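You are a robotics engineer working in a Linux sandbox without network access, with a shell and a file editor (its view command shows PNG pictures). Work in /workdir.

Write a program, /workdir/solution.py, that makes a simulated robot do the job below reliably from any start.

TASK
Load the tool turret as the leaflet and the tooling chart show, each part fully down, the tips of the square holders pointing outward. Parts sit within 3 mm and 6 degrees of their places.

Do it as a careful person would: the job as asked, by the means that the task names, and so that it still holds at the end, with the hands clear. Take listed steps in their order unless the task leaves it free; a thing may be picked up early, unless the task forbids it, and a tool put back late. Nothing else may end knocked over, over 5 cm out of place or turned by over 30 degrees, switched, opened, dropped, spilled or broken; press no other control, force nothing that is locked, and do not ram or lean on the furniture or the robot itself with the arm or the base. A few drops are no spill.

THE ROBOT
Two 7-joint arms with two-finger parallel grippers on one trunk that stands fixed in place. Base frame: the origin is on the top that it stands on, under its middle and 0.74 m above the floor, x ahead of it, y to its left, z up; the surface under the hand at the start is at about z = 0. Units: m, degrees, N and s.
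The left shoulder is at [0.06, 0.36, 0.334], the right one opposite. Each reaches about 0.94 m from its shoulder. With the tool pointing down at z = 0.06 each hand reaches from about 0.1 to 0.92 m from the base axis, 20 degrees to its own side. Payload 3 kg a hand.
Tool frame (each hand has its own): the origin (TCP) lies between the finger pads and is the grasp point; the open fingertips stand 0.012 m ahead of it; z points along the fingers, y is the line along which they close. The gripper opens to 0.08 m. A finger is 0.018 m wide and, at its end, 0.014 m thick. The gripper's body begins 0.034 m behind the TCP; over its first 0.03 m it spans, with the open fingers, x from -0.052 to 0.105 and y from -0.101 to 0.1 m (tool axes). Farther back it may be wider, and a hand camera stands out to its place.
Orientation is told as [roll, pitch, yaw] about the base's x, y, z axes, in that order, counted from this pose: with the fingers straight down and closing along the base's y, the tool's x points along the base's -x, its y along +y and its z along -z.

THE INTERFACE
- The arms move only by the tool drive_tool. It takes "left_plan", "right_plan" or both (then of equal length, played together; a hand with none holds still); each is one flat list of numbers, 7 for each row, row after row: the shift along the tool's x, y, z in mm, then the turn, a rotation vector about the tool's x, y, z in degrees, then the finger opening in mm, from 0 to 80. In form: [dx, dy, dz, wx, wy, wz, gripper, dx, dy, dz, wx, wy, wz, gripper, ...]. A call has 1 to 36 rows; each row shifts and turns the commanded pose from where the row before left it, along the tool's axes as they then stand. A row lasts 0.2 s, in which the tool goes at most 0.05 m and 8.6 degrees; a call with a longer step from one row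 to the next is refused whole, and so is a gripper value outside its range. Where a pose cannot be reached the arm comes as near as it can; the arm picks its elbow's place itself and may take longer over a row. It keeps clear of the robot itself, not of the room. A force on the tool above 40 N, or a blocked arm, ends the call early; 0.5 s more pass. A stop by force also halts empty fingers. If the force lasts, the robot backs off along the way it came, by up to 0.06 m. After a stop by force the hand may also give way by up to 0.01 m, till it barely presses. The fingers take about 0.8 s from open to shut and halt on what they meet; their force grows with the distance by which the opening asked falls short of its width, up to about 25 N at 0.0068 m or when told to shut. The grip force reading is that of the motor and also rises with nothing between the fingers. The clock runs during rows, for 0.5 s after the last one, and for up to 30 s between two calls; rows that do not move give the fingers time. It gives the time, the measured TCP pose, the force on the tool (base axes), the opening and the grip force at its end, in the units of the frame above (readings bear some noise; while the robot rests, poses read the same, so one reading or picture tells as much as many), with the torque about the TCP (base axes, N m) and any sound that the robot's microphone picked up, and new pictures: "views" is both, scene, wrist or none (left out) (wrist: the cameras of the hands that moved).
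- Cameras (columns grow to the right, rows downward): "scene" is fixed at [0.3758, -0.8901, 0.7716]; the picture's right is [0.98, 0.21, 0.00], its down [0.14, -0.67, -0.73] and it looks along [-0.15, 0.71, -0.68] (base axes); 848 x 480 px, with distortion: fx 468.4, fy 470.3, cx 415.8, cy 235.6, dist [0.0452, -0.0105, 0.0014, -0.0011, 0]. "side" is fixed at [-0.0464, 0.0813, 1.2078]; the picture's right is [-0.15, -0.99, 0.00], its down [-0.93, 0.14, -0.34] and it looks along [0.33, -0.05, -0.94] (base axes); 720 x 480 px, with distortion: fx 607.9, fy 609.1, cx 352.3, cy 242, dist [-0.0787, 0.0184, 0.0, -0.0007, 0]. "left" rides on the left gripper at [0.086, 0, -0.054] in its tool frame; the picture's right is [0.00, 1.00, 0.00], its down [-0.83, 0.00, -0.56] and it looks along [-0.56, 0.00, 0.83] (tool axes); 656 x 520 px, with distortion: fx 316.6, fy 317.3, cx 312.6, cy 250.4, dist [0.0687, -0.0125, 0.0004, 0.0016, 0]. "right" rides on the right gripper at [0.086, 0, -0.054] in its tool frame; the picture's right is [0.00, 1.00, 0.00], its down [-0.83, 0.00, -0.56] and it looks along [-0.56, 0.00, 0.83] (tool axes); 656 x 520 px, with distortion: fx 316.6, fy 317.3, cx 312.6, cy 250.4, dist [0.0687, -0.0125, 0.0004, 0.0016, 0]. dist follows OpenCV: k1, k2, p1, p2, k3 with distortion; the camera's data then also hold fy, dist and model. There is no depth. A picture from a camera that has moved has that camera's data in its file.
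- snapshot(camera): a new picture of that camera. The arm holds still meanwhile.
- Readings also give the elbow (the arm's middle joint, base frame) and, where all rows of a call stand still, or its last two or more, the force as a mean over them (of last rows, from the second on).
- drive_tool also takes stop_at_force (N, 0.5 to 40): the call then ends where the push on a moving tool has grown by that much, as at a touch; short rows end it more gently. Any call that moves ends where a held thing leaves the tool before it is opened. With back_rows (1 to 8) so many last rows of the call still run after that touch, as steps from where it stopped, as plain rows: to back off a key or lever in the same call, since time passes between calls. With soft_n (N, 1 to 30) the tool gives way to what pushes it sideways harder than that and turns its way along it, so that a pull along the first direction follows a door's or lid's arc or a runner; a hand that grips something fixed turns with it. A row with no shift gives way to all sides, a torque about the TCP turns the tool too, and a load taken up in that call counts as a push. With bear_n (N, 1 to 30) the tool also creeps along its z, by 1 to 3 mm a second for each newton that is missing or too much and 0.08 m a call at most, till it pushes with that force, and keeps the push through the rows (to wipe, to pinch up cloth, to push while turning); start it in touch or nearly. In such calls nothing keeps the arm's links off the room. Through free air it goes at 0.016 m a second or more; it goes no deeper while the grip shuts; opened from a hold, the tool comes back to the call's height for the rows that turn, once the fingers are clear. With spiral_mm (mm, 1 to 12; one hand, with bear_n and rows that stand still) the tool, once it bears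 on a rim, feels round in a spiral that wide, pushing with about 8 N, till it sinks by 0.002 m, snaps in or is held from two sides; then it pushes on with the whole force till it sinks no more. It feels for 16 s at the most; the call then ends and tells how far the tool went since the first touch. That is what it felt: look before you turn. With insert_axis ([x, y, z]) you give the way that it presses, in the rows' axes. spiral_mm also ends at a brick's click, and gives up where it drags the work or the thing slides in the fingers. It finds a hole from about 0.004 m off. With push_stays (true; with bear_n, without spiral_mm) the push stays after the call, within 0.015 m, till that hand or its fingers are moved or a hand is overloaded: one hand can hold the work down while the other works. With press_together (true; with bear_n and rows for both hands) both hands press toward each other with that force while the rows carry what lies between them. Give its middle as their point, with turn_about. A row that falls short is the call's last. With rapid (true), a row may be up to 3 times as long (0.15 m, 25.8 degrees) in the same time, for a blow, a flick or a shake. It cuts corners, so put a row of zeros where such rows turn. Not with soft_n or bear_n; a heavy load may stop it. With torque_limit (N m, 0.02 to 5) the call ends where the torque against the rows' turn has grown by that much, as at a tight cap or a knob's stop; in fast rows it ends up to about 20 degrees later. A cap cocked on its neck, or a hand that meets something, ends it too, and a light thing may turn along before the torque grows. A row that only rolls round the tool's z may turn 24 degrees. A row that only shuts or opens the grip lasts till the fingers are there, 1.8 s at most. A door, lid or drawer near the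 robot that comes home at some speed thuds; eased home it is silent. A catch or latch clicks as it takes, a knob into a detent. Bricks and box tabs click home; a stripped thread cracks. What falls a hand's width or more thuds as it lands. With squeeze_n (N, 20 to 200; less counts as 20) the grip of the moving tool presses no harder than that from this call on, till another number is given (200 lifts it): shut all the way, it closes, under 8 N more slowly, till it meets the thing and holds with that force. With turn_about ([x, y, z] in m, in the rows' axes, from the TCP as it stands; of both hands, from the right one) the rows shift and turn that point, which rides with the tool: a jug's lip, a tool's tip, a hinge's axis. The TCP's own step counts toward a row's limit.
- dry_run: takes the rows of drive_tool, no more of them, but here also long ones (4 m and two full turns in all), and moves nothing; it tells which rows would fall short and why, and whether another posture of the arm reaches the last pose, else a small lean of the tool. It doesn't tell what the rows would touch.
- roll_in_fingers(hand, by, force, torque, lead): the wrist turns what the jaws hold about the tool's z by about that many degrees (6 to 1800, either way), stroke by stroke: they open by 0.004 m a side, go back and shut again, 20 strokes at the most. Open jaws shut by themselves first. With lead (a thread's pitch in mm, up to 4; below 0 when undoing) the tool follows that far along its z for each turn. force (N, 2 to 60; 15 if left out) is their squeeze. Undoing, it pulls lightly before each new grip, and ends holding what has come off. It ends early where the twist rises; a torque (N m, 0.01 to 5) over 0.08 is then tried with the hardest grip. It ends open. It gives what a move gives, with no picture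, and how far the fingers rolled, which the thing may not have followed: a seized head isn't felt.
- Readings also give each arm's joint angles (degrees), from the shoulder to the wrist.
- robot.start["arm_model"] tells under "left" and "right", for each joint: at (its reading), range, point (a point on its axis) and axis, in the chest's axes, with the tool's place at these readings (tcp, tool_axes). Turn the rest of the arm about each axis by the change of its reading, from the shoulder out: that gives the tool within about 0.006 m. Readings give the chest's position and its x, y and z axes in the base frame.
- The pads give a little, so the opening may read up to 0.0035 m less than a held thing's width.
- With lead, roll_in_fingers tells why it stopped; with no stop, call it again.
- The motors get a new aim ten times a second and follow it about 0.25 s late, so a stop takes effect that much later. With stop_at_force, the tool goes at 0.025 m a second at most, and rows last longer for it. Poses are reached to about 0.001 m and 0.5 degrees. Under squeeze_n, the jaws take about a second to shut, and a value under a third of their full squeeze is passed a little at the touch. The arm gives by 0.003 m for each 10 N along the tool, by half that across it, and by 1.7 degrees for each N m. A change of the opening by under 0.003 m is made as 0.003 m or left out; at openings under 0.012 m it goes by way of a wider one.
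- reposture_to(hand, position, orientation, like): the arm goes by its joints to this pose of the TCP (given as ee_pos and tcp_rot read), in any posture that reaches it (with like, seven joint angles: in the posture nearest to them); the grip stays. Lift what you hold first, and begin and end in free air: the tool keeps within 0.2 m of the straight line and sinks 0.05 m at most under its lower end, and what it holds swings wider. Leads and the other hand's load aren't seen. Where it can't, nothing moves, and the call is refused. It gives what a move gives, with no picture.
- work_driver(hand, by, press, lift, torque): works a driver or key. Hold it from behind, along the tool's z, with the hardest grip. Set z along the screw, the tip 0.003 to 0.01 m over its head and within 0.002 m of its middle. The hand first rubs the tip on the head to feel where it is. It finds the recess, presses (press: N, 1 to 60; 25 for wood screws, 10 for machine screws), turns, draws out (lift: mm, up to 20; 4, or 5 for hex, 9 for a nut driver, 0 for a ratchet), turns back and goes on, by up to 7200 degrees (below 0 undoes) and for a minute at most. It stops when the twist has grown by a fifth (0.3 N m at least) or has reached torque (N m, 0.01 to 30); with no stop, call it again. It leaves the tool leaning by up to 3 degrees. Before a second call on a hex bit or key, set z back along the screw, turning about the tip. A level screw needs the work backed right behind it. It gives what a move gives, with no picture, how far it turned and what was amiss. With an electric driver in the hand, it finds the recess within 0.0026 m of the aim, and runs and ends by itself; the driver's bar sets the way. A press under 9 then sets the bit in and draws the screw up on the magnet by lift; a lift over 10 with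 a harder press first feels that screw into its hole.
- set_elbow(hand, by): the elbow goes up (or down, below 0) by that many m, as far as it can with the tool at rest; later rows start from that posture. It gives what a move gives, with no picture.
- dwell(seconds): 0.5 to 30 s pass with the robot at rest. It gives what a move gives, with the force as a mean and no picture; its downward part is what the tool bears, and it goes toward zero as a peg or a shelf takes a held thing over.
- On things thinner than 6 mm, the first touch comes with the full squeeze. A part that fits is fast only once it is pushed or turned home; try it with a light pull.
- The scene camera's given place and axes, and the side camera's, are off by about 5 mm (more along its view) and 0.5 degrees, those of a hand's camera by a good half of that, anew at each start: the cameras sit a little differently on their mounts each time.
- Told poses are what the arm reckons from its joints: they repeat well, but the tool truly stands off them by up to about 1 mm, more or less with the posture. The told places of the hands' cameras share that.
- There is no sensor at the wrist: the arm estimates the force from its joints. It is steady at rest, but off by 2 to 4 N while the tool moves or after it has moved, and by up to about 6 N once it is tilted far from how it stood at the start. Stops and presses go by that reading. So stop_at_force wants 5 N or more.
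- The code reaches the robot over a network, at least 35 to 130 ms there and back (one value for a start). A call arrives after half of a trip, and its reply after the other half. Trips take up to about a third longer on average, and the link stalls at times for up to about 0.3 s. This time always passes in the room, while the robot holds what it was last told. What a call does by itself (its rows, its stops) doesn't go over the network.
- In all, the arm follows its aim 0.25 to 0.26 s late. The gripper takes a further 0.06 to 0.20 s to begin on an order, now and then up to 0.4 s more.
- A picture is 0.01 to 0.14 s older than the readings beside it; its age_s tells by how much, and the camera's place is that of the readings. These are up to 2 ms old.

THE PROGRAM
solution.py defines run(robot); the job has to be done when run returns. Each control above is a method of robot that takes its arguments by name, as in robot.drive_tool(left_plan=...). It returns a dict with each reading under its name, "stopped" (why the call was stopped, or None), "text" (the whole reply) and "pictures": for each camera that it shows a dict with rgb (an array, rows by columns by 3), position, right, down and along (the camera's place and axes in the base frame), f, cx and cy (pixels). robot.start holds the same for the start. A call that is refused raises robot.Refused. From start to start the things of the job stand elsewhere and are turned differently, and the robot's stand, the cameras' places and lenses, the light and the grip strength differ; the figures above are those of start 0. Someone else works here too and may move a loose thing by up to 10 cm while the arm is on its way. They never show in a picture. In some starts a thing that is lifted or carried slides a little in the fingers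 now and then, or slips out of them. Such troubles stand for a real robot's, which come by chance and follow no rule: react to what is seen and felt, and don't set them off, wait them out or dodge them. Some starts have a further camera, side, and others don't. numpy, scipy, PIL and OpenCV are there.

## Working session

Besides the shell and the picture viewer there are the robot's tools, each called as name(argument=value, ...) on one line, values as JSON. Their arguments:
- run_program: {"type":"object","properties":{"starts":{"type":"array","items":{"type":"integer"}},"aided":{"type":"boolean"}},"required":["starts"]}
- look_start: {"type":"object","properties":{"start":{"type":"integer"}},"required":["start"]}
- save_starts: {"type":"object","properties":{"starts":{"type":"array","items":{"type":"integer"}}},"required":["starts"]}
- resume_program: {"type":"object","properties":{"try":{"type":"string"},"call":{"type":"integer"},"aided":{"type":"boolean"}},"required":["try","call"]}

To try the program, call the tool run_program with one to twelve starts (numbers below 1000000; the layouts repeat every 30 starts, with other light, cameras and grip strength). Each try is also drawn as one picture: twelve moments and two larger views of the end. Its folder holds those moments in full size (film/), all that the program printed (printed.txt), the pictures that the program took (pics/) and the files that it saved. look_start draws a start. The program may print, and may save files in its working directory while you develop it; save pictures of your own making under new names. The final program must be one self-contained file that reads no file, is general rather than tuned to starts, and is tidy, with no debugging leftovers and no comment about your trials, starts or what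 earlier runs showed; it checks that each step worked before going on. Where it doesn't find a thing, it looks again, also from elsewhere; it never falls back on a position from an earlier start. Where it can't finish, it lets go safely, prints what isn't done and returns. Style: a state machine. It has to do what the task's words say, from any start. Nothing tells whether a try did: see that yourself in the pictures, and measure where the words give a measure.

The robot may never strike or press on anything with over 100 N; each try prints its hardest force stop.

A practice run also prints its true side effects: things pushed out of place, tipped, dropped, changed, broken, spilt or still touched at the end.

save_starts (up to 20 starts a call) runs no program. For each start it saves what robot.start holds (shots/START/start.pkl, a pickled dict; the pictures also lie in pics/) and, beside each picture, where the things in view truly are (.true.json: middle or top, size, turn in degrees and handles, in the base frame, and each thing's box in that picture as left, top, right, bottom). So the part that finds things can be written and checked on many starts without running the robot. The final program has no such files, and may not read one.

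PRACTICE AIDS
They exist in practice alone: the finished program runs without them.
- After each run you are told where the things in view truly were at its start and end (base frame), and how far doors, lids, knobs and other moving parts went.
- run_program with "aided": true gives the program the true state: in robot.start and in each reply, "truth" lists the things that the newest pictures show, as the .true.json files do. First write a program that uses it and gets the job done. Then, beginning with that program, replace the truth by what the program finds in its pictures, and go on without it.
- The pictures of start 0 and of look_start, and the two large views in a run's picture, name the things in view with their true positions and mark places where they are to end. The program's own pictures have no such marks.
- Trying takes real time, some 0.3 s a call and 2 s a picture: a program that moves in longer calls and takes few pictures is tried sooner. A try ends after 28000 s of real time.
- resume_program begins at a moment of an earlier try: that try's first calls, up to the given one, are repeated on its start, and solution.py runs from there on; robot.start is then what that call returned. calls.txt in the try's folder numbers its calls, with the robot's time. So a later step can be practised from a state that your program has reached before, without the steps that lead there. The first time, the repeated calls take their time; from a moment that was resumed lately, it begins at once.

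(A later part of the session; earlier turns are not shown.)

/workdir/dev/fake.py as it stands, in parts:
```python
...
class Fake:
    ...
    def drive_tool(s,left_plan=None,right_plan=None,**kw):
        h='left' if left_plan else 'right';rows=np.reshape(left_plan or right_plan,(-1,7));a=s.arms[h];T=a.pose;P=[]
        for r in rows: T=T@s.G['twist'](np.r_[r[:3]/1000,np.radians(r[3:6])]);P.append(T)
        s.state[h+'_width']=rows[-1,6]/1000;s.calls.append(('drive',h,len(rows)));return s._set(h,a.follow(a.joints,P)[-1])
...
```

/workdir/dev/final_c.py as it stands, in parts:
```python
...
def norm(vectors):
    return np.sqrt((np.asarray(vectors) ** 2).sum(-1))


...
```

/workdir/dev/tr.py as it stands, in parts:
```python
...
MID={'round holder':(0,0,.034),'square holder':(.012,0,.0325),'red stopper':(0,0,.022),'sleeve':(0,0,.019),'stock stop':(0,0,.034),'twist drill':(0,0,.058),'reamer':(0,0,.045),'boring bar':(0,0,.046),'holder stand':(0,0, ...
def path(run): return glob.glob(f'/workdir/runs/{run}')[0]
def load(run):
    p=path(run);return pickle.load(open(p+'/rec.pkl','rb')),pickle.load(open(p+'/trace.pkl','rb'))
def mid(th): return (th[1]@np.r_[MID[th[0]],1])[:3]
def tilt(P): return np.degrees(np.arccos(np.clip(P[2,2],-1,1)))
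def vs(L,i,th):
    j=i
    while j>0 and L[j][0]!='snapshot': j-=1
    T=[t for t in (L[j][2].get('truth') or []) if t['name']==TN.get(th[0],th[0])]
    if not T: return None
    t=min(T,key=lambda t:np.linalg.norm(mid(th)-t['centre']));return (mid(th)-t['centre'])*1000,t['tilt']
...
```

View /workdir/view/a.png

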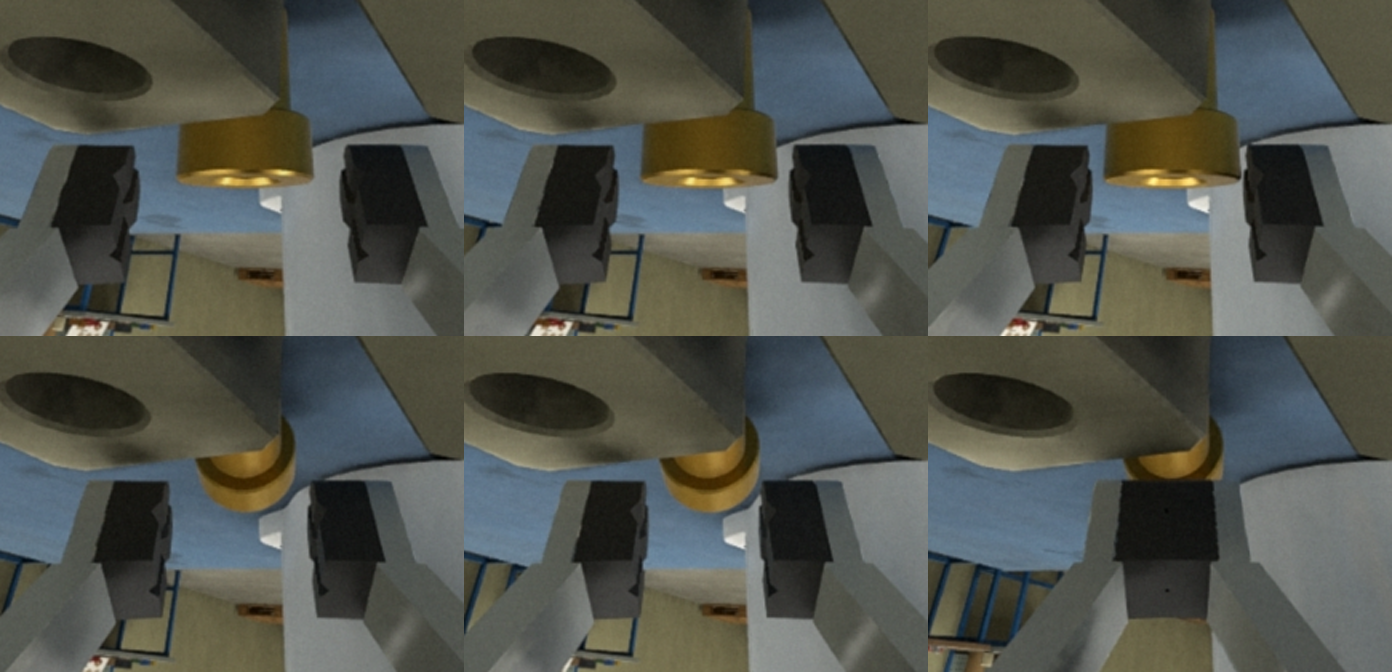

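```bash
cd /workdir; cat src/p5_scene.py
```

```text
# --------------------------------------------------------------------- what is on the bench

CELL = 0.005
GROUND = np.moveaxis(np.mgrid[-0.15:0.9:CELL, -1.0:1.0:CELL], 0, -1)


class Verdict(namedtuple("Verdict", "gain support match edges")):
    """The area that a thing newly explains; the shares of its area that it does, and that have its colours;
    and the share of its outline that lies on edges."""

    @property
    def certain(self):
        return self.match > 0.7 and self.edges > 0.5

    @property
    def distinct(self):
        return self.match > 0.5 and self.edges > 0.42

    @property
    def convincing(self):
        return self.support > 0.25 and self.match > 0.6 and self.edges > 0.28

    @property
    def plausible(self):
        return self.match > 0.25 and self.edges > 0.26


def share_out(finds, wanted):
    """The things that suit the wanted kinds best, one of each find: {kind: (worth, thing)}."""
    worths = np.reshape([[find.get(kind, [0])[0] for kind in wanted] for find in finds], (len(finds), len(wanted)))
    return [finds[row][wanted[column]][1] for row, column in zip(*linear_sum_assignment(worths, maximize=True))
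            if worths[row, column] > 0]


class Scene:
    """The things that are known, and the search for them in the views."""

    def __init__(self, arms):
        self.arms = arms
        self.things = [Thing(MAST)] + [Thing(FOOT, frame(arm.shoulder * (1, 1, 0))) for arm in arms]
        self.bench = None
        self.hints = []                                   # parts that may be there, each after its worth
        self.in_vain = []                                 # places where the hand went for a part and did not get it
        self.chance = np.random.default_rng(0)

    def all(self, *kinds):
        return [thing for thing in self.things if thing.kind in kinds]

    def without(self, *things):
        return [thing for thing in self.things if thing not in things]

    def scenery(self, *ignored):
        return self.without(*ignored) + ([self.bench] if self.bench else [])

    def forget(self, part):
        """Has the part searched for anew, and believed less readily at the same place."""
        self.things.remove(part)
        self.in_vain.append(part.middle)

    def missing(self):
        return PARTS + FURNITURE - Counter(thing.kind for thing in self.things)

    def balance(self, views):
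        """Takes each camera's white balance from the commonest colour on the bench before the robot."""
        places = at_height(np.mgrid[0.05:0.55:0.01, -0.45:0.45:0.01].reshape(2, -1).T, 0)
        for arm in self.arms:
            samples = []
            for view in (view for view in views if view.arm is arm):
                u, v = np.clip(view.project(places), 0, view.size - 1).astype(int).T
                samples.append(cv2.blur(view.rgb, (5, 5))[v, u][view.open[v, u]])
            samples = np.vstack(samples) + 1.0
            warmth = np.log(samples[:, 0] / samples[:, 2])
            counts, bounds = np.histogram(warmth, 100)
            commonest = bounds[ndimage.gaussian_filter1d(counts * 1.0, 1).argmax():][:2].mean()
            arm.white = np.median(samples[abs(warmth - commonest) < 0.07], 0) / BENCH_TINT
        for view in views:
            view.develop()

    def votes(self, views, colour, heights, blur):
        """For cells at these heights: how much of what is seen there has the colour, with no known cause."""
        seen, agreed = np.zeros((2, len(heights), GROUND.size // 2), np.float32)
        for view in views:
            coarse = np.moveaxis(np.mgrid[0:view.size[0] + 4:4, 0:view.size[1] + 4:4], 0, -1)
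            depth, expected = (values.reshape(coarse.shape[:2])
                               for values in view.expect(self.scenery(), coarse.reshape(-1, 2)))
            for layer, height in enumerate(heights):
                places = at_height(GROUND.reshape(-1, 2), height)
                pixels = view.project(places)
                shown = np.flatnonzero(view.flags_at(pixels))
                flags, cells = view.flags_at(pixels[shown]), tuple((pixels[shown] / 4 + 0.5).astype(int).T)
                clear = depth[cells] > view.depth(places[shown])
                news = (flags & expected[cells] == 0) | (self.bench is None)
                seen[layer, shown] += clear & (news | (expected[cells] != flag("any")))
                agreed[layer, shown] += clear & news & (flags & flag(colour) > 0)
        seen, agreed = ndimage.gaussian_filter(np.reshape([seen, agreed], (2, -1, *GROUND.shape[:2])),
                                               blur / CELL, axes=(2, 3))
        return agreed / (seen + 0.5)

    def find_bench(self, views):
        top = ndimage.binary_opening(self.votes(views, "bench", [0], CELL)[0] > 0.35, iterations=4)
        labels = ndimage.label(top)[0]
        if not labels.any():
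            raise Trouble("the bench is not to be seen")
        (x0, y0), (x1, y1) = np.percentile(GROUND[labels == np.bincount(labels[top]).argmax()], (0, 100), 0)
        self.bench = Thing(Kind("bench", [box(x0 + 0.015, x1 - 0.015, y0 + 0.015, y1 - 0.015, -0.001, 0, "bench")]))
        self.things.append(Thing(Kind("back wall", [box(x1, x1 + 0.1, y0, y1, 0, 0.9)])))

    def level(self, place, *kinds):
        """The height of the bench, or of the turret, a stand or a thing of these kinds on it, under the place."""
        above = frame((*place[:2], 0.2), DOWN)
        depths = [paint(thing.kind.solids, inverse(thing.pose) @ above, np.float32(Z[:, None]))[0][0]
                  for thing in self.all(TURRET, HOLDER_STAND, TOOL_STAND, *kinds)]
        return max([0] + [0.2 - float(depth) for depth in depths])

    def socketed(self, pose):
        """Whether a part at that pose has its foot down in the turret, a stand or a part on them."""
        return pose[2, 2] > 0.99 and self.level(pose[:3, 3]) > 0

    def leads(self, kind, views):
        """The likeliest places for the key solid of a thing of that kind."""
        heights = [0.012, 0.028, 0.044, 0.06, 0.078] if kind in PARTS else [min(kind.length, DECK) - 0.002]
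        blur = np.clip(kind.key.radius * 0.4, CELL * 0.6, 0.035)
        for heights, count in [(heights, 12)] + [([0.1], 4)] * (kind in RODS):
            votes = (self.votes(views, kind.key.colour.split()[0], heights, blur)
                     * (self.bench.kind.key.sideways(GROUND) < 0))
            best = votes.max(0)
            peaks = (best == ndimage.maximum_filter(best, int(3 * blur / CELL) + 3)) & (best > 0.18)
            places = np.c_[GROUND[peaks], np.array(heights)[votes.argmax(0)[peaks]]]
            yield from places[np.argsort(-best[peaks])[:count]]

    def evidence(self, kind, views, place, spread, ignored=(), fineness=1):
        grain = np.sqrt(kind.size * min(kind.key.radius, kind.size)) / 9 / fineness
        return Evidence(views, place, kind.size + spread, grain, self.scenery(*ignored), 5 if kind.size < 0.045 else 8)

    def match(self, thing, views):
        """The share of the thing's area in the views that has its colours; 1 if none shows it."""
        evidence = self.evidence(thing.kind, views, thing.middle, 0.003, [thing])
        return evidence.weigh(thing.kind.solids, thing.pose[None])[2][0] if evidence.views else 1

    def guesses(self, kind, views, place):
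        """Things of that kind near the place, one for each way to rest that the colours speak for."""
        spread = max(0.012, kind.size * 0.4)
        evidence = self.evidence(kind, views, place, spread + norm(kind.key.middle - kind.middle))
        bearers = PARTS if place[2] > 0.08 else ()
        level = self.level(place, *bearers) if kind in PARTS else 0
        poses = []
        for axes in kind.rests:
            upright = abs(axes[2, 2]) > 0.99
            yaws = np.arange(1 if upright and kind.symmetric else 12) * np.pi / 6
            if kind in BOARDS:
                yaws = np.linspace(-0.5, 0.5, 12)
            ways = ON_THE_LEVEL * (1, 1, 1, 1, 1, 0.035 / kind.size)
            pose = evidence.climb(kind, kind.resting(place[:2], turn(2, yaws) @ axes, level),
                                  ways[:2] if len(yaws) == 1 else ways, spread / 1.5, self.chance)
            if upright and kind in PARTS:
                pose = shifted(pose, (self.level(pose[:3, 3], *bearers) - level) * Z)
            poses.append(pose)
        gains, supports, _ = evidence.weigh(kind.solids, np.array(poses))
        things = [Thing(kind, pose) for pose, gain, support in zip(poses, gains, supports)
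                  if gain > 0.5 * gains.max() and support > 0.2]
        for thing in things:
            if thing.axis[2] > 0.99:
                self.choose_spin(thing, views, {TURRET: 8, SQUARE: 4}.get(kind, 1))
        return things

    def choose_spin(self, thing, views, count):
        """Picks the best of so many turns of the thing about its own axis."""
        if count > 1:
            poses = thing.pose @ spun(np.arange(count) * 2 * np.pi / count)
            evidence = self.evidence(thing.kind, views, thing.middle, 0.02, [thing], 3)
            thing.pose = poses[evidence.weigh(thing.kind.shapes(thing.pose), poses)[0].argmax()]

    def find_tip(self, holder, views):
        """Turns a square holder by quarters if its tip plainly points another way; tells whether it did."""
        others = self.without(holder) + [Thing(BLOCK, holder.pose)]
        poses = holder.pose @ spun(np.arange(4) * np.pi / 2)
        scores = [sum((Edges(view, Thing(TIP, pose), others, 0.0015).met(pose) - 0.3).sum() for view in views)
                  for pose in poses]
        best = np.argmax(np.add(scores, (5, 0, 0, 0)))
        holder.pose = poses[best]
        return best > 0

    def find_flutes(self, tool, views):
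        """Turns a drill or reamer end for end if its flutes plainly show at the foot; tells whether it did."""
        others, top = self.without(tool), tool.kind.length
        inverted = np.nansum([view.roughness(tool, 0.004, 0.03, others)
                              - view.roughness(tool, top - 0.03, top - 0.004, others) for view in views]) > 0.04
        if inverted:
            tool.pose = tool.pose @ tool.kind.end_for_end
        return inverted

    def judge(self, thing, views, ways=ON_THE_LEVEL):
        """Fits the thing to its edges in the views, and tells how well they bear it out."""
        views = self.evidence(thing.kind, views, thing.middle, 0.01, [thing]).views
        if not views:
            return Verdict(0, 0, 0, 0)
        edges = fit(thing, views, self.things, ways, 0.04 if thing.kind in BOARDS else 0.003 + 0.05 * thing.kind.size)
        orient = {SQUARE: self.find_tip, DRILL: self.find_flutes, REAMER: self.find_flutes}.get(thing.kind)
        if orient and edges > 0.22 and orient(thing, views):
            edges = fit(thing, views, self.things, ways, 0.002)
        evidence = self.evidence(thing.kind, views, thing.middle, 0.003, [thing], 1.5)
        return Verdict(*np.ravel(evidence.weigh(thing.kind.shapes(thing.pose), thing.pose[None])), edges)

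    def overlaps(self, thing):
        core = apply(thing.pose, thing.kind.key.middle[None])
        points = apply(thing.pose, thing.kind.surface) if thing.kind in PARTS else core
        return any(other.distance(core)[0] < 0 or (other.distance(points) < -0.004).mean() > 0.15
                   for other in self.without(thing))

    def search_furniture(self, views):
        for kinds in ([TURRET], BOARDS, [HOLDER_STAND], [TOOL_STAND]):
            self.search_at_rest(kinds, views)

    def search_parts(self, views, lenient=False):
        self.search_sockets(views, RODS, TOOL_STAND)
        for kinds in ([ROUND, SQUARE], [STOP], [STOPPER], [SLEEVE], [DRILL], [BORING_BAR, REAMER]):
            holders = [] if {ROUND, STOPPER} & {*kinds} else [ROUND, SLEEVE]
            self.search_sockets(views, kinds, TURRET, HOLDER_STAND, TOOL_STAND, *holders)
            self.search_at_rest(kinds, views, lenient)

    def believes(self, thing, verdict, views, lenient):
        """Whether a find is taken as real. A part has to be plainly shown, unless it was looked for just there."""
        if not verdict.convincing or self.overlaps(thing):
            return False
        failures = sum(norm(thing.middle - place) < 0.01 for place in self.in_vain)
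        enough = verdict.edges > 0.34 and failures < 3 if lenient else verdict.distinct and not failures
        return thing.kind in FURNITURE or (enough and any(view.shows(thing, self.things) for view in views))

    def best_hint(self, visited):
        """The likeliest place of a missing part, away from the places visited; or None."""
        hints = [(worth, thing.middle) for worth, thing in self.hints if self.missing()[thing.kind]
                 and all(norm(thing.middle - place) > 0.06 for place in visited) and not self.overlaps(thing)]
        return max(hints, key=lambda hint: hint[0], default=(0, None))[1]

    def search_at_rest(self, kinds, views, lenient=False):
        """Follows the leads for missing things that look alike, and shares them out among the kinds."""
        wanted = [kind for kind in kinds for _ in range(self.missing()[kind])]
        kinds, known, finds = list(dict.fromkeys(wanted)), list(self.things), []
        for place in itertools.chain(*(self.leads(kind, views) for kind in kinds)):
            if len(finds) > len(wanted) + 1 or min(thing.distance(place[None])[0] for thing in self.things) < 0.003:
                continue
            near = self.evidence(kinds[0], views, place, 0.02).views
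            find = {}
            for thing in itertools.chain(*(self.guesses(kind, near, place) for kind in kinds)):
                verdict = self.settle(thing, near) if lenient else self.judge(thing, near)
                trace("lead", thing, verdict)
                worth = verdict.gain * verdict.edges ** 2 * (1.1 if thing.axis[2] > 0.99 else 1)
                if worth > 0 and self.bench.kind.key.sideways(thing.middle) < 0:
                    self.hints.append((verdict.support * verdict.edges ** 2, thing))
                if worth > find.get(thing.kind, [0])[0] and self.believes(thing, verdict, near, lenient):
                    find[thing.kind] = worth, thing
            if find:
                finds.append(find)
                self.things.append(max(find.values(), key=lambda option: option[0])[1])
        self.things[:] = known
        for thing in share_out(finds, wanted):
            self.things.append(thing)
            self.settle(thing, views)

    def settle(self, thing, views):
        """Fits a thing at rest to its edges; a part is let lean, rise or sink where that fits clearly better."""
        level, rest = self.judge(thing, views), Thing(thing.kind, thing.pose)
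        evidence = self.evidence(thing.kind, views, thing.middle, 0.006, [thing], 1.5)
        if thing.kind not in PARTS or len(evidence.views) < 2:
            return level
        thing.pose = evidence.climb(thing.kind, rest.pose[None], ANY_WAY * (1, 1, 1, 2, 2, 1), 0.002, self.chance)
        leaning = self.judge(thing, views, ANY_WAY)
        trace("settle", thing, level, leaning)
        change = max(angle_between(thing.axis, rest.axis) / rad(5), abs(thing.middle - rest.middle)[2] / 0.003)
        lowest = apply(thing.pose, thing.kind.vertices)[:, 2].min()
        if change > 1 and leaning.edges > level.edges + 0.04 and lowest > -0.004:
            return leaning
        thing.pose = rest.pose
        return level

    def reconsider(self, part, verdict, views):
        """Lets a part that is borne out only poorly rest in another way at its place, if that fits clearly better."""
        self.things.remove(part)
        best, place = verdict.edges + 0.12, apply(part.pose, part.kind.key.middle[None])[0]
        for guess in [Thing(part.kind, part.pose)] + self.guesses(part.kind, views, place):
            other = self.settle(guess, views)
            trace("reconsider", guess, other, verdict)
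            if other.edges > best and other.match > verdict.match - 0.05 and not sits(guess, part.pose):
                part.pose, best = guess.pose, other.edges
        self.things.append(part)

    def is_free(self, host, socket):
        mouth = apply(host.pose, np.array([(socket.x, socket.y, socket.top - 0.003)]))
        return all(thing.distance(mouth)[0] > 0 for thing in self.without(host))

    def carries(self, host):
        """Whether a part sits in one of the host's sockets."""
        return not all(self.is_free(host, socket) for socket in host.kind.sockets)

    def free_seats(self, kind, *hosts):
        """The poses of a part of that kind in the free sockets of things of the hosts' kinds."""
        return [host.seat(socket, kind) for host in self.all(*hosts)
                if host.kind in FURNITURE or self.socketed(host.pose)
                for socket in host.kind.sockets if fits(kind, socket) and self.is_free(host, socket)]

    def search_sockets(self, views, kinds, *hosts):
        """Looks for missing parts of these kinds in the sockets of the hosts."""
        wanted = [kind for kind in kinds for _ in range(self.missing()[kind])]
        finds = defaultdict(dict)
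        for kind in dict.fromkeys(wanted):
            for seat in self.free_seats(kind, *hosts):
                thing = Thing(kind, seat)
                if self.match(thing, views) < 0.45:
                    continue
                self.choose_spin(thing, views, 1 if kind.symmetric else 24)
                verdict = self.judge(thing, views, 0.3 * ON_THE_LEVEL)
                trace("socket", thing, verdict)
                if verdict.convincing or verdict.distinct:
                    thing.pose = frame(seat[:3, 3], thing.pose[:3, :3])
                    finds[tuple(seat[:2, 3].round(2))][kind] = verdict.match * verdict.edges, thing
        self.things += share_out(list(finds.values()), wanted)

    def calibrate(self, views):
        """Finds how each hand camera sits on its mount, from what the views show of turret and stands."""
        marks = self.all(TURRET, HOLDER_STAND, TOOL_STAND)
        scale = np.r_[[0.004] * 3, [0.008] * 3]
        for reach in (0.006, 0.005, 0.003, 0.002, 0.001):
            pairs = [(view, thing) for view in views for thing in marks
                     if view.depth(thing.middle) > 0.05 and view.flags_at(view.project(thing.middle))]
            edges = [Edges(view, thing, self.things, reach) for view, thing in pairs]
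            mounts = [arm.mount for arm in self.arms]

            def posed(parameters):
                for arm, mount, change in zip(self.arms, mounts, parameters[:12].reshape(2, 6)):
                    arm.mount = mount @ twist(change * scale)
                return {thing: moved(thing.pose, thing.kind.middle, 0.004 * change @ ON_THE_LEVEL)
                        for thing, change in zip(marks, parameters[12:].reshape(-1, 3))}

            def poses(parameters):
                new = posed(parameters)
                return [new[thing] for _, thing in pairs]

            for thing, pose in posed(adjust(edges, poses, 12 + 3 * len(marks))).items():
                thing.pose = pose

    def prop_boards(self, views):
        for board in self.all(*BOARDS):
            self.judge(board, views)
            self.things.append(Thing(prop(board.kind), board.pose))

    def placed(self):
        """The parts that sit in their places, by job."""
        placed = {}
        for turret, job in itertools.product(self.all(TURRET), JOBS):
            seat = loaded(turret, placed)[job].pose
            placed.update((job, part) for part in self.all(job[0]) if sits(part, seat))
        return placed

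    def confirm(self, thing, views):
        """The verdict on the thing, or None if it is gone; corrects its pose, or only its spin if it is seated."""
        before, middle, seated = thing.pose, thing.middle, thing in self.placed().values()
        verdict = self.judge(thing, views)
        trace("confirm", thing, verdict, before)
        sights = middle - np.array([view.pose[:3, 3] for view in views])
        aside = (norm(np.cross(sights, thing.middle - middle)) / norm(sights)).max()
        there = verdict.plausible and not (seated and aside > 0.0035)
        if seated or not there:
            thing.pose = before @ spun(there * rotvec((inverse(before) @ thing.pose)[:3, :3])[2])
        return verdict if there else None

    def gone(self, view):
        """The loose things that are plainly not where the view should show them."""
        return [thing for thing in self.all(*PARTS, HOLDER_STAND, TOOL_STAND)
                if view.depth(thing.middle) < 0.35 and view.shows(thing, self.things)
                and self.match(thing, [view]) < 0.3 and not self.confirm(thing, [view])]

    def review(self, views, lenient=False):
        """Forgets the loose things that the views show to be gone, and searches for all that is missing."""
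        for kind in [*PARTS][::-1] + [HOLDER_STAND, TOOL_STAND]:
            for thing in self.all(kind):
                showing = [view for view in views if view.shows(thing, self.things)]
                if showing and not self.carries(thing):
                    before, verdict = thing.pose, self.confirm(thing, showing)
                    if not verdict:
                        self.things.remove(thing)
                    elif len(showing) == 1:
                        thing.pose = before
                    elif kind in PARTS and not verdict.certain:
                        self.reconsider(thing, verdict, showing)
        self.search_furniture(views)
        self.search_parts(views, lenient)

    def upside_down(self, thing, view):
        """Whether the thing is a stopper whose flange lies toward the end that was taken for its foot."""
        if thing.kind is not STOPPER:
            return False
        pin, flange = Thing(PIN, thing.pose), Thing(FLANGE, thing.pose)
        ways = ANY_WAY[:3] if abs(thing.axis[2]) > 0.99 else ANY_WAY
        for reach in (0.002, 0.0015, 0.001, 0.0007, 0.0007):
            def poses(parameters):
                changes = 0.004 * parameters[1:] @ ways
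                return (moved(pin.pose, PIN.middle, changes),
                        moved(flange.pose, PIN.middle, changes) @ frame(0.004 * parameters[0] * Z))
            edges = [Edges(view, piece, self.without(thing) + [pin, flange], reach) for piece in (pin, flange)]
            pin.pose, flange.pose = poses(adjust(edges, poses, len(ways) + 1))
        offset = (inverse(pin.pose) @ flange.pose)[2, 3]
        trace("flange", thing, offset)
        return -0.0015 < offset < -0.0002

    def register(self, view, load):
        """Corrects the place of a view by the turret in it; tells by how much its told place was off."""
        turret = self.all(TURRET)[0]
        seen = Thing(TURRET, turret.pose)
        edges = fit(seen, [view], self.without(turret) + [load], ANY_WAY[:3], 0.003)
        error = seen.middle - turret.middle
        trace("register", error, edges)
        if edges < 0.2 or norm(error) > 0.004:
            return np.zeros(3)
        view.told, view.tool = shifted(view.told, -error), shifted(view.tool, -error)
        return error

    def find_slide(self, rod, view):
        """Shifts a rod along its length if its colours plainly show it there."""
        poses = shifted(rod.pose, 0.004 * np.array(sorted(range(-10, 11), key=abs))[:, None] * rod.axis)
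        matches = self.evidence(rod.kind, [view], rod.middle, 0.04).weigh(rod.kind.solids, poses)[2]
        if matches.max() > matches[0] + 0.2:
            rod.pose = poses[np.argmax(matches > matches.max() - 0.08)]

    def measure(self, load, view, suspect):
        """Finds how the load lies in the fingers, between which it can slide and swing; tells how surely.

        A slight swing is easily imagined, so it is looked for only if the load is suspect.
        """
        kind, (x, y, z) = load.kind, view.tool[:3, :3].T
        held, pads = Thing(kind, view.tool @ load.pose), view.tool @ frame(PAD * Z)
        ways = np.array([np.r_[x, 0 * x], np.r_[z, 0 * z], np.r_[0 * y, 30 * y]])
        if kind in RODS:
            self.find_slide(held, view)
        upward = np.cross(y, held.middle - view.pose[:3, 3])
        verdict = self.judge(held, [view], np.array([np.r_[y, 0 * y], np.r_[upward / norm(upward), 0 * y]]))
        trace("measure", held, verdict, view.tool @ load.pose)
        if suspect and kind not in RODS:
            swung = Thing(kind, held.pose)
            other = self.judge(swung, [view], ways)
            if other.edges > verdict.edges + 0.05 and angle_between(swung.axis, held.axis) < rad(8):
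                held, verdict = swung, other
        if verdict.edges < 0.6:
            evidence = self.evidence(kind, [view], held.middle, kind.size)
            swings = pads @ frame(axes=turn(1, rad(np.arange(-100, 101, 10)))) @ inverse(pads) @ held.pose
            axis, widest = held.axis, np.pi if verdict.edges < 0.45 else rad(20)
            widest_end_on = np.pi if verdict.edges < 0.4 or verdict.match < 0.78 else rad(4)
            poses = np.array([evidence.climb(kind, starts, 0.5 * ways, 0.008, self.chance)
                              for starts in np.split(swings, 7)])
            gains = evidence.weigh(kind.solids, poses)[0]
            best, match = verdict.edges * (1 + 0.6 * verdict.edges), verdict.match - 0.05
            for swung in (Thing(kind, pose) for pose in poses[gains > 0.75 * gains.max()]):
                other = self.judge(swung, [view], ways)
                trace("swung", swung, other)
                merit = other.edges - 15 * max(swung.distance(pads[None, :3, 3])[0] - 0.004, 0)
                allowed = min(widest, widest_end_on) if view.end_on(swung) else widest
                if merit > best and other.match > match and angle_between(swung.axis, axis) < allowed:
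                    held, verdict, best = swung, other, merit
            trace("measure", held, verdict, view.tool @ load.pose)
        if verdict.plausible:
            load.pose = inverse(view.tool) @ held.pose
        return verdict
```

```bash
cd /workdir; sed -n 12,302p src/p4_vision.py
```

```text
           "grey": ((-0.6, 0.6), (-0.21, 0.06), (-0.08, 0.06)),
           "metal": ((-1.3, 2), (-0.21, 0.11), (-0.08, 0.06)),
           "steel": ((-0.8, 2), (-0.27, 0.14), (-0.08, 0.06)),
           "bright": ((-0.35, 2), (-0.27, 0.14), (-0.08, 0.06)),
           "cream": ((-0.9, 1.1), (0.12, 0.36), (0.02, 0.13)),
           "paper": ((0.15, 1.2), (0.0, 0.15), (-0.04, 0.04)),
           "red": ((-9, 2), (0.35, 9), (-9, -0.18)),
           "gold": ((-1.7, 2), (0.42, 9), (0.04, 9)),
           "brown": ((-9, 0.0), (0.08, 9), (-0.05, 9)),
           "blue": ((-2, 2), (-9, -0.62), (-0.15, 0.25))}
SHADES = np.array([(1 / 3, 1 / 3, 1 / 3), (1, 0, -1), (-0.5, 1, -0.5)], np.float32)
BENCH_TINT = np.exp([-0.178, 0, 0.178])

# The ways in which a pose may change, as shifts and turns of a telling size.
ON_THE_LEVEL = np.diag([1, 1, 0, 0, 0, 20.0])[[0, 1, 5]]
ANY_WAY = np.diag([1, 1, 1, 30, 30, 30.0])


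@functools.cache
def flag(colours):
    """The bits that stand for the colours named."""
    return np.uint16(sum(1 << list(COLOURS).index(name) for name in colours.split()))


def moved(pose, pivot, six):
    """The pose after a turn about its point `pivot` and a shift, both along the base's axes."""
    change = twist(six)
    place = (pose[..., :3, :3] @ pivot + pose[..., :3, 3])
    return frame(place) @ change @ frame(-place) @ pose


def paint(solids, cameras, rays):
    """Depth and colour flag of the nearest solid along the rays of the cameras."""
    depth, flags = np.float32(np.inf), np.uint16(0)
    for solid in solids:
        entry = solid.entry(cameras, rays)
        depth, flags = np.minimum(depth, entry), np.where(entry < depth, flag(solid.colour), flags)
    return depth, flags


class View:
    """An undistorted picture of a hand camera, without what the arms hide of things as far off as `reach`."""

    def __init__(self, arm, other, picture, reach):
        self.arm, self.tool = arm, arm.pose
        axes = np.column_stack([picture[key] for key in ("right", "down", "along")])
        self.told = frame(picture["position"], Rotation.from_matrix(axes).as_matrix())
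        self.focal = np.array([picture["f"], picture.get("fy", picture["f"])])
        self.centre = np.array([picture["cx"], picture["cy"]])
        lens = np.vstack([np.c_[np.diag(self.focal), self.centre], Z])
        rgb = np.asarray(picture["rgb"], np.uint8)
        self.size = np.array(rgb.shape[1::-1])
        source = cv2.initUndistortRectifyMap(lens, np.array(picture.get("dist", [0] * 5), float), None, lens,
                                             rgb.shape[1::-1], cv2.CV_32FC2)[0]
        self.rgb = cv2.remap(rgb, source, None, cv2.INTER_CUBIC)
        hidden = ((source < 2) | (source > self.size - 3)).any(2).astype(np.uint8)
        hidden[[0, -1]] = hidden[:, [0, -1]] = 1
        self.fingers = Kind("fingers", fingers(arm.opening))
        for solid in self.fingers.solids * (not arm.load) + [box(-0.024, 0.024, -0.1, 0.1, -0.036, -0.0345)]:
            corners = cv2.convexHull(self.project(apply(arm.pose, solid.vertices)).astype(np.int32))
            cv2.fillConvexPoly(hidden, corners, 1)
        balls = np.vstack([arm.balls(arm.joints)[:21], other.balls(other.joints)])
        for ball, radius in zip(balls, np.r_[BALL_RADII[:21], BALL_RADII]):
            rim = ball + radius * SPHERE
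            if 0.03 < self.depth(rim).min() < reach:
                cv2.fillConvexPoly(hidden, cv2.convexHull(self.project(rim).astype(np.int32)), 1)
        self.open = cv2.dilate(hidden, np.ones((7, 7))) == 0
        self.flags = self.shades = None

    @property
    def pose(self):
        return self.told @ self.arm.mount

    def develop(self):
        """Sorts the pixels into colours, by the camera's white balance."""
        image = cv2.GaussianBlur(self.rgb.astype(np.float32), (0, 0), 0.7) / self.arm.white.astype(np.float32)
        shades = np.log(cv2.GaussianBlur(image, (0, 0), 0.7) + 0.04) @ SHADES.T
        self.flags = np.zeros(self.open.shape, np.uint16)
        for name, ranges in COLOURS.items():
            low, high = np.array(ranges, float).T
            self.flags[self.open & (cv2.inRange(shades, low, high) > 0)] |= flag(name)
        self.shades = image @ (SHADES.T * np.float32([1, 1.5, 1.5]))

    def depth(self, points):
        return (points - self.pose[:3, 3]) @ self.pose[:3, 2]

    def project(self, points):
        pose = self.pose
        local = (points - pose[:3, 3]) @ pose[:3, :3]
        return local[..., :2] / np.maximum(local[..., 2:], 0.005) * self.focal + self.centre

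    def rays(self, pixels):
        return np.vstack([((pixels - self.centre) / self.focal).T, np.ones(len(pixels))]).astype(np.float32)

    def flags_at(self, pixels):
        """Colour flags; 0 where the picture shows nothing."""
        u, v = np.moveaxis(np.clip(pixels + 0.5, 0, self.size - 1).astype(int), -1, 0)
        return self.flags[v, u]

    def across(self, things, pixels):
        """The things that may show at these pixels, each with the camera's pose in its frame."""
        for thing in things + [Thing(self.fingers, self.tool)]:
            corners = apply(thing.pose, thing.kind.vertices)
            depths, outline = self.depth(corners), self.project(corners)
            if depths.max() > 0 and (depths.min() < 0.01 or ((outline.max(0) > pixels.min(0) - 5)
                                                             & (outline.min(0) < pixels.max(0) + 5)).all()):
                yield thing, inverse(thing.pose) @ self.pose

    def expect(self, things, pixels):
        """Depth and colour flag that the things would give at these pixels."""
        rays = self.rays(pixels)
        depth, flags = np.full(len(pixels), np.inf), np.full(len(pixels), flag("any"))
        for thing, camera in self.across(things, pixels):
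            entry, colour = paint(thing.kind.shapes(thing.pose), camera, rays)
            colour = flag("any") if thing.kind in BOARDS else colour
            depth, flags = np.minimum(depth, entry), np.where(entry < depth, colour, flags)
        return depth, flags

    def shows(self, thing, things):
        """Whether a good share of the thing is seen, from near enough and steeply enough to place it."""
        sight = self.pose[:3, 3] - thing.middle
        if sight @ sight > 0.65 * sight[2]:
            return False
        corners = thing.kind.vertices
        points = apply(thing.pose, corners[corners[:, 2] > 0.4 * thing.kind.length])
        pixels, depths = self.project(points), self.depth(points)
        hiding = self.expect([other for other in things if other is not thing], pixels)[0]
        return ((self.flags_at(pixels) > 0) & (depths > 0.03) & (hiding > depths - 0.003)).mean() > 0.4

    def end_on(self, thing):
        """Whether the thing is seen nearly along its axis, so that its tilt hardly shows."""
        sight = self.pose[:3, 3] - thing.middle
        return abs(sight @ thing.axis) > 0.9 * norm(sight)

    def roughness(self, rod, low, high, things):
        """How far the rod's shading between two heights departs from a plain one's; nan where it is hidden."""
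        x, y, _ = apply(inverse(rod.pose), self.pose[None, :3, 3])[0]
        across, heights = np.mgrid[-0.7:0.7:9j, low:high:16j].reshape(2, -1)
        points = apply(rod.pose,
                       turn(2, across + np.arctan2(y, x))[:, :, 0] * rod.kind.shank.radius + heights[:, None] * Z)
        pixels = self.project(points)
        seen = (self.flags_at(pixels) > 0) & (self.expect(things, pixels)[0] > self.depth(points) - 0.002)
        if seen.mean() < 0.9:
            return np.nan
        light = np.log(ndimage.map_coordinates(self.shades[..., 0], pixels[seen].T[::-1], order=1) + 0.05)
        plain = np.c_[across ** 0, across, across ** 2, heights, heights * across][seen]
        return abs(light - plain @ np.linalg.lstsq(plain, light, rcond=None)[0]).mean()

    def outline(self, thing, things):
        """Points (in the thing's frame) on its visible edges, their normals in the picture, their colours."""
        found = []
        for solid in thing.kind.shapes(thing.pose):
            corners = apply(thing.pose, solid.vertices)
            if self.depth(corners).min() < 0.02:
                continue
            pixels = self.project(corners)
            loop = cv2.convexHull(pixels.astype(np.float32), returnPoints=False)[:, 0]
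            loop = np.r_[loop, loop[0]]
            sides = np.diff(pixels[loop], axis=0)
            run = np.r_[0, np.cumsum(norm(sides))]
            at = np.arange(1.0, run[-1], max(3, run[-1] / 90))
            side = sides[np.searchsorted(run, at) - 1]
            found.append(np.column_stack([*(np.interp(at, run, values) for values in solid.vertices[loop].T),
                                          side[:, ::-1] * (1, -1) / norm(side)[:, None], at * 0 + flag(solid.colour)]))
        found = np.vstack(found + [np.zeros((0, 6))])
        found = found[self.flags_at(self.project(apply(thing.pose, found[:, :3]))) > 0]
        if len(found):
            points = apply(thing.pose, found[:, :3])
            pixels, limit = self.project(points), self.depth(points) - 0.001
            visible = np.ones(len(found), bool)
            for other, camera in self.across([thing] + [other for other in things if other is not thing], pixels):
                for solid in other.kind.solids:
                    visible &= solid.entry(camera, self.rays(pixels), -0.0005 if other is thing else 0.0005) > limit
            found = found[visible]
        return found[:, :3], found[:, 3:5], found[:, 5].astype(np.uint16)


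class Edges:
    """The edges that a view shows near the outline of a thing."""

    def __init__(self, view, thing, things, reach):
        self.view = view
        self.points, self.normals, colours = view.outline(thing, things)
        reach = max(2.0, reach * view.focal[0] / max(view.depth(thing.middle), 0.05))
        offsets = np.arange(-int(2 * reach) - 3, int(2 * reach) + 4) / 2
        pixels = view.project(apply(thing.pose, self.points))
        lines = pixels[:, None] + offsets[:, None] * self.normals[:, None]
        along = (self.normals[:, ::-1] * (1, -1))[:, None]
        shades = sum(ndimage.map_coordinates(view.shades, np.broadcast_arrays(
            *np.moveaxis(lines + k * along, -1, 0)[::-1, ..., None], np.arange(3)), order=1, mode="nearest")
            for k in (-1, 0, 1)) / 3
        slopes = norm(shades[:, 2:] - shades[:, :-2])
        before, slope, after = slopes[:, :-2], slopes[:, 1:-1], slopes[:, 2:]
        inside, outside = (view.flags_at(lines[:, 2:-2] + k * self.normals[:, None]) for k in (-2, 2))
        strength = slope / (shades[:, 2:-2, 0] + 0.15)
        likeness = ((slope >= before) & (slope > after) & (inside > 0) & (outside > 0) & (strength > 0.035)
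                    ) * np.where(inside & colours[:, None], 1, 0.3)
        merit = (likeness * np.where(outside & colours[:, None], 0.5, 1) * np.sqrt(strength)
                 * np.exp(-(offsets[2:-2] / reach) ** 2))
        best = np.arange(len(pixels)), merit.argmax(1)
        peak = (after - before)[best] / np.maximum(2 * (2 * slope - before - after)[best], 1e-6)
        self.found = pixels + (offsets[2:-2][best[1]] + np.clip(peak, -0.5, 0.5) / 2)[:, None] * self.normals
        self.weights = (merit[best] > 0) * np.minimum(strength[best] / 0.12, 1)
        self.likeness, self.slack = likeness[best], reach / 4

    def errors(self, pose):
        """How many pixels the edges lie outside the outline of the thing at that pose."""
        return ((self.found - self.view.project(apply(pose, self.points))) * self.normals).sum(1)

    def met(self, pose):
        """How well, from 0 to 1, each point of that outline lies on an edge."""
        return self.weights * self.likeness * np.exp(-(self.errors(pose) / self.slack) ** 2 / 8)


def adjust(edges, poses, count):
    """Parameters, of about unit size, for which poses(parameters) make the outlines meet the edges."""
    def errors(parameters):
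        return np.concatenate([edge.errors(pose) for edge, pose in zip(edges, poses(parameters))])
    weights = np.concatenate([edge.weights for edge in edges])
    slack = np.concatenate([edge.weights * 0 + edge.slack for edge in edges])
    parameters = np.zeros(count)
    start = errors(parameters)
    slopes = np.column_stack([errors(step) - start for step in np.eye(count) * 0.01]) / 0.01
    for _ in range(8):
        weighted = slopes.T * weights / (1 + ((start + slopes @ parameters) / slack) ** 2)
        parameters = -np.linalg.solve(weighted @ slopes + 2 * np.eye(count), weighted @ start)
    return parameters


def fit(thing, views, things, ways, reach=0.004):
    """Moves the thing in the given ways onto its edges; tells what share of its outline is on one."""
    for reach in np.geomspace(reach, 0.001, 4 + int(reach / 0.008))[:-1].tolist() + [0.001] * 2:
        edges = [Edges(view, thing, things, reach) for view in views]
        def posed(parameters):
            return moved(thing.pose, thing.kind.middle, 0.004 * parameters @ ways)
        thing.pose = posed(adjust(edges, lambda parameters: itertools.repeat(posed(parameters)), len(ways)))
    met = np.concatenate([edge.met(thing.pose) for edge in edges])
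    return met.sum() / (len(met) + 5)


class Patch:
    """The colours that a view shows around a place, and how far known things account for them."""

    def __init__(self, view, place, radius, grain, things):
        rim = np.clip(view.project(place + 1.1 * radius * SPHERE), 0, view.size)
        stride = grain * view.focal[0] / view.depth(place)
        pixels = np.stack(np.meshgrid(*map(np.arange, rim.min(0), rim.max(0), (stride, stride))), -1).reshape(-1, 2)
        rays, local = view.rays(pixels).T, apply(inverse(view.pose), place[None])
        pixels = pixels[(norm(np.cross(rays, local)) < radius * norm(rays)) & (view.flags_at(pixels) > 0)]
        self.camera, self.rays, self.flags = view.pose, view.rays(pixels), view.flags_at(pixels)
        self.depth, expected = view.expect(things, pixels) if len(pixels) else (np.zeros(0), self.flags)
        shadow = (expected == flag("bench")) & (self.flags & flag("navy") > 0)
        self.explained = np.float32((self.flags & expected > 0)
                                    * np.select([expected == flag("any"), shadow], [0.7, 0.5], 1))

    def tally(self, solids, poses):
        """For each pose: how many samples it covers, matches in colour, and takes from known things."""
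        depth, flags = paint(solids, inverse(poses) @ self.camera, self.rays)
        covered = depth < self.depth
        return np.array([covered.sum(-1), (covered & (flags & self.flags > 0)).sum(-1),
                         covered @ self.explained])


class Evidence:
    """Weighs poses of things near a place against the nearest views that show it."""

    def __init__(self, views, place, radius, grain, things, count):
        around = place + min(radius / 2, 0.15) * SPHERE
        shown = {view: (view.flags_at(view.project(around)) > 0).mean() for view in views if view.depth(place) > 0.04}
        self.views = sorted((view for view in shown if shown[view] > 0.3),
                            key=lambda view: norm(view.pose[:3, 3] - place) / shown[view])[:count]
        self.patches = [Patch(view, place, radius, grain, things) for view in self.views]
        self.grain = grain

    def weigh(self, solids, poses):
        """The area that poses would newly explain, the share of it in their own area, and their colour match."""
        covered, matched, taken = sum((patch.tally(solids, poses) for patch in self.patches), np.zeros((3, len(poses))))
        return ((matched - taken - 0.15 * (covered - matched)) * self.grain ** 2,
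                (matched - taken) / (covered + 8), matched / (covered + 8))

    def climb(self, kind, poses, ways, step, chance):
        """The best pose that random steps of dwindling length lead to from the given ones."""
        shapes = kind.shapes(poses[0]) if kind in PARTS else kind.solids
        for keep in (6, 4, 3, 2, 2, 2, 1, 1, 1, 1):
            changes = chance.normal(0, step, (len(poses), 8 + 16 // len(poses), len(ways))) @ ways
            changes[:, 0] = 0
            tries = moved(poses[:, None], kind.key.middle, changes)
            gains = self.weigh(shapes, tries.reshape(-1, 4, 4))[0].reshape(len(poses), -1)
            poses = tries[np.arange(len(poses)), gains.argmax(1)][np.argsort(-gains.max(1))[:keep]]
            step *= 0.76
        return poses[0]
```

```bash
cd /workdir/dev; export OMP_NUM_THREADS=1 OPENBLAS_NUM_THREADS=1; cat > gd.py <<'E'
"""error along the sight before and after the look at the grip, by the dip of the sight"""
import sys,glob,pickle,numpy as np
from tr import *
rows=[]
for d in sorted(glob.glob('/workdir/runs/0[23]*')):
    try: L,T=load(d.split('/')[-1])
    except Exception: continue
    if 'truth' not in L[0][2]: continue
    state=None;first=False
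    for n,(i,cpu,tag,*x) in enumerate(T):
        if tag=='state': state=x[0];first=True
        if tag=='confirm' and state=='GRIP' and first and L[i][0]=='snapshot':
            first=False
            cam=np.array(list(L[i][2]['pictures'].values())[0]['position'])
            a,b=vs(L,i,x[0]),vs(L,i,(x[0][0],x[2]))
            if not a or np.linalg.norm(a[0])>15 or x[0][0]=='square holder': continue
            top=max((x[0][1]@np.r_[np.array(MID[x[0][0]])*2,1])[2],mid(x[0])[2])
            s=np.r_[mid(x[0])[:2],top]-cam;dip=np.degrees(np.arctan2(-s[2],np.hypot(*s[:2])));h=s[:2]/np.hypot(*s[:2])
            rows.append((dip,b[0][:2]@h,a[0][:2]@h,d.split('/')[-1],i,x[0][0],a[1],round(tilt(x[0][1]))))
A=np.array([r[:3] for r in rows])
for lo,hi in((-30,10),(10,18),(18,25),(25,35),(35,50),(50,90)):
    m=(A[:,0]>=lo)&(A[:,0]<hi);print(lo,hi,m.sum(),'before rms %.2f after rms %.2f  max %.1f %.1f'%(*np.sqrt((A[m,1:]**2).mean(0)),*abs(A[m,1:]).max(0)) if m.any() else '')
for r in sorted(rows,key=lambda r:-abs(r[2]))[:14]: print(np.round(r[:3],1),*r[3:])
E
python gd.py
```

```text
-30 10 109 before rms 1.89 after rms 1.93  max 10.2 4.6
10 18 81 before rms 0.72 after rms 1.68  max 2.4 5.5
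18 25 42 before rms 0.58 after rms 1.10  max 1.5 2.4
25 35 232 before rms 0.66 after rms 0.93  max 2.5 3.4
35 50 221 before rms 0.83 after rms 0.80  max 3.5 3.1
50 90 119 before rms 0.75 after rms 0.80  max 4.6 2.7
[13.9  1.5  5.5] 039_start266 370 round holder 0 0
[-10.2   2.9   4.6] 025_start138 754 twist drill 0 0
[ 4.1 -0.7  4.2] 025_start149 1031 twist drill 0 0
[-11.4   4.8   4.1] 034_start244 312 twist drill 0 0
[ 5.  -0.1  4. ] 028_start219 361 twist drill 0 0
[14.5 -0.5 -3.9] 025_start126 437 round holder 0 0
[ 5.4 -1.   3.8] 031_start226 415 twist drill 0 0
[14.2  0.3  3.7] 031_start222 293 round holder 90 90
[10.8  0.5  3.6] 038_start255 229 round holder 0 0
[11.4  1.3  3.6] 038_start257 200 round holder 0 0
[4.3 3.4 3.6] 030_start219 411 twist drill 0 0
[12.2  1.1  3.6] 031_start221 62 stock stop 0 0
[-10.6   4.8   3.6] 038_start253 385 twist drill 0 0
[-9.5 -3.   3.5] 039_start265 390 twist drill 0 0
```

```bash
cd /workdir/dev; export OMP_NUM_THREADS=1 OPENBLAS_NUM_THREADS=1; cat > gd2.py <<'E'
import sys,glob,pickle,numpy as np,os
from tr import *
if not os.path.exists('gd2.pkl'):
  seqs=[]
  for d in sorted(glob.glob('/workdir/runs/0[23]*')):
    try: L,T=load(d.split('/')[-1])
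    except Exception: continue
    if 'truth' not in L[0][2]: continue
    state=None;first=False;cur=[]
    for n,(i,cpu,tag,*x) in enumerate(T):
        if tag=='state':
            state=x[0];first=True
            if state=='APPROACH': cur=[]
            if state=='LIFT' and cur: seqs.append(cur)
        if tag=='plan': plan=x[0]
        if tag=='confirm' and state in('APPROACH','GRIP') and first and L[i][0]=='snapshot' and x[0][0]==plan['part'][0]:
            first=False
            cam=np.array(list(L[i][2]['pictures'].values())[0]['position'])
            a,b=vs(L,i,x[0]),vs(L,i,(x[0][0],x[2]))
            if not a or np.linalg.norm(a[0])>15: continue
            top=max((x[0][1]@np.r_[np.array(MID[x[0][0]])*2,1])[2],mid(x[0])[2])
            cur.append((np.r_[mid(x[0])[:2],top]-cam,b[0][:2],a[0][:2],d.split('/')[-1],i,x[0][0],mid(x[0])-cam))
  pickle.dump(seqs,open('gd2.pkl','wb'))
seqs=pickle.load(open('gd2.pkl','rb'))
def go(h,cap,which=0,show=False):
    out=[]
    for s in seqs:
        e=s[0][1].copy()
        for c in s:
            sight=c[which];u=sight[:2]/np.hypot(*sight[:2]);slide=(c[2]-e)@u
            e=c[2]-u*slide*(abs(slide*sight[2])<h*np.hypot(*sight[:2]) and abs(slide)<cap)
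        out.append(np.linalg.norm(e))
    out=np.array(out);print(h,cap,which,'rms %.2f  >2: %d  >3: %d max %.1f'%(np.sqrt((out**2).mean()),(out>2).sum(),(out>3).sum(),out.max()),len(out))
    if show:
        for k in np.argsort(-out)[:10]: print('  ',round(out[k],1),[(c[1].round(1),c[2].round(1)) for c in seqs[k]],seqs[k][-1][3:6])
for h,cap in((0,0),(1,6),(1.5,6),(2,6),(3,6),(2,5),(2,8),(5,6)):
    go(h,cap);go(h,cap,6)
go(2,6,6,True)
E
python gd2.py
```

```text
0 0 0 rms 1.29  >2: 103  >3: 33 max 5.6 988
0 0 6 rms 1.29  >2: 103  >3: 33 max 5.6 988
1 6 0 rms 1.12  >2: 63  >3: 25 max 5.6 988
1 6 6 rms 1.21  >2: 84  >3: 34 max 5.6 988
1.5 6 0 rms 1.06  >2: 48  >3: 19 max 5.5 988
1.5 6 6 rms 1.17  >2: 73  >3: 30 max 5.6 988
2 6 0 rms 1.02  >2: 37  >3: 16 max 5.5 988
2 6 6 rms 1.15  >2: 63  >3: 29 max 5.6 988
3 6 0 rms 1.00  >2: 32  >3: 14 max 5.5 988
3 6 6 rms 1.04  >2: 40  >3: 19 max 5.5 988
2 5 0 rms 1.02  >2: 37  >3: 16 max 5.5 988
2 5 6 rms 1.15  >2: 63  >3: 29 max 5.6 988
2 8 0 rms 1.02  >2: 37  >3: 16 max 5.5 988
2 8 6 rms 1.15  >2: 63  >3: 29 max 5.6 988
5 6 0 rms 0.97  >2: 24  >3: 13 max 5.5 988
5 6 6 rms 0.99  >2: 29  >3: 13 max 5.5 988
2 6 6 rms 1.15  >2: 63  >3: 29 max 5.6 988
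   5.6 [(array([-0.6,  0.3]), array([-1.6,  0.6])), (array([-1.6,  0.6]), array([-4.3,  3.5]))] ('039_start266', 370, 'round holder')
   5.5 [(array([-4.6,  2.7]), array([-4.5,  1.6])), (array([-4.5,  1.6]), array([-3.5,  0.9]))] ('038_start253', 385, 'twist drill')
   5.3 [(array([-5.3, -0.1]), array([-4.8,  0.1])), (array([-4.8,  0.1]), array([-4. ,  0.9]))] ('034_start244', 312, 'twist drill')
   5.1 [(array([-5.5, -1.1]), array([-5. ,  1.1])), (array([-5. ,  1.1]), array([-2.7,  0. ]))] ('022_start146', 582, 'twist drill')
   4.5 [(array([-1.1, -0.6]), array([-2.8, -3. ])), (array([-2.8, -3. ]), array([-2.9, -3.4]))] ('029_start219', 257, 'square holder')
   4.4 [(array([-3.1,  3.1]), array([-2.3,  3.1])), (array([-2.3,  3.1]), array([-1.5,  2.1]))] ('024_start127', 480, 'twist drill')
   4.2 [(array([-0.5,  0.1]), array([ 0.2, -0.7])), (array([ 0.2, -0.7]), array([-2.6,  3.3]))] ('025_start149', 1031, 'twist drill')
   4.0 [(array([-0.4,  0.4]), array([-0.9,  0.7])), (array([-0.9,  0.7]), array([-3.5,  2.1]))] ('024_start127', 107, 'square holder')
   4.0 [(array([-3.3, -1.3]), array([-0.2,  0.5])), (array([-0.2,  0.5]), array([-3.6, -1.8]))] ('028_start219', 361, 'twist drill')
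   3.8 [(array([ 0.4, -0. ]), array([ 0.1, -1. ])), (array([ 0.1, -1. ]), array([-1.1,  3.6]))] ('031_start226', 415, 'twist drill')
```

```bash
cd /workdir; cat > solution.py <<'E'
def run(robot):
    r=robot.drive_tool(right_plan=[0,0,0,0,0,0,31, 0,0,0,0,0,0,25, 0,0,0,0,0,0,0], views='wrist')
    print(r['clock'], r['right_width'], r['stopped'], [(x['centre'],x.get('tilt')) for x in r.get('truth',[]) if 'sleeve' in x['name']])
E
```

```text
(no output)
```

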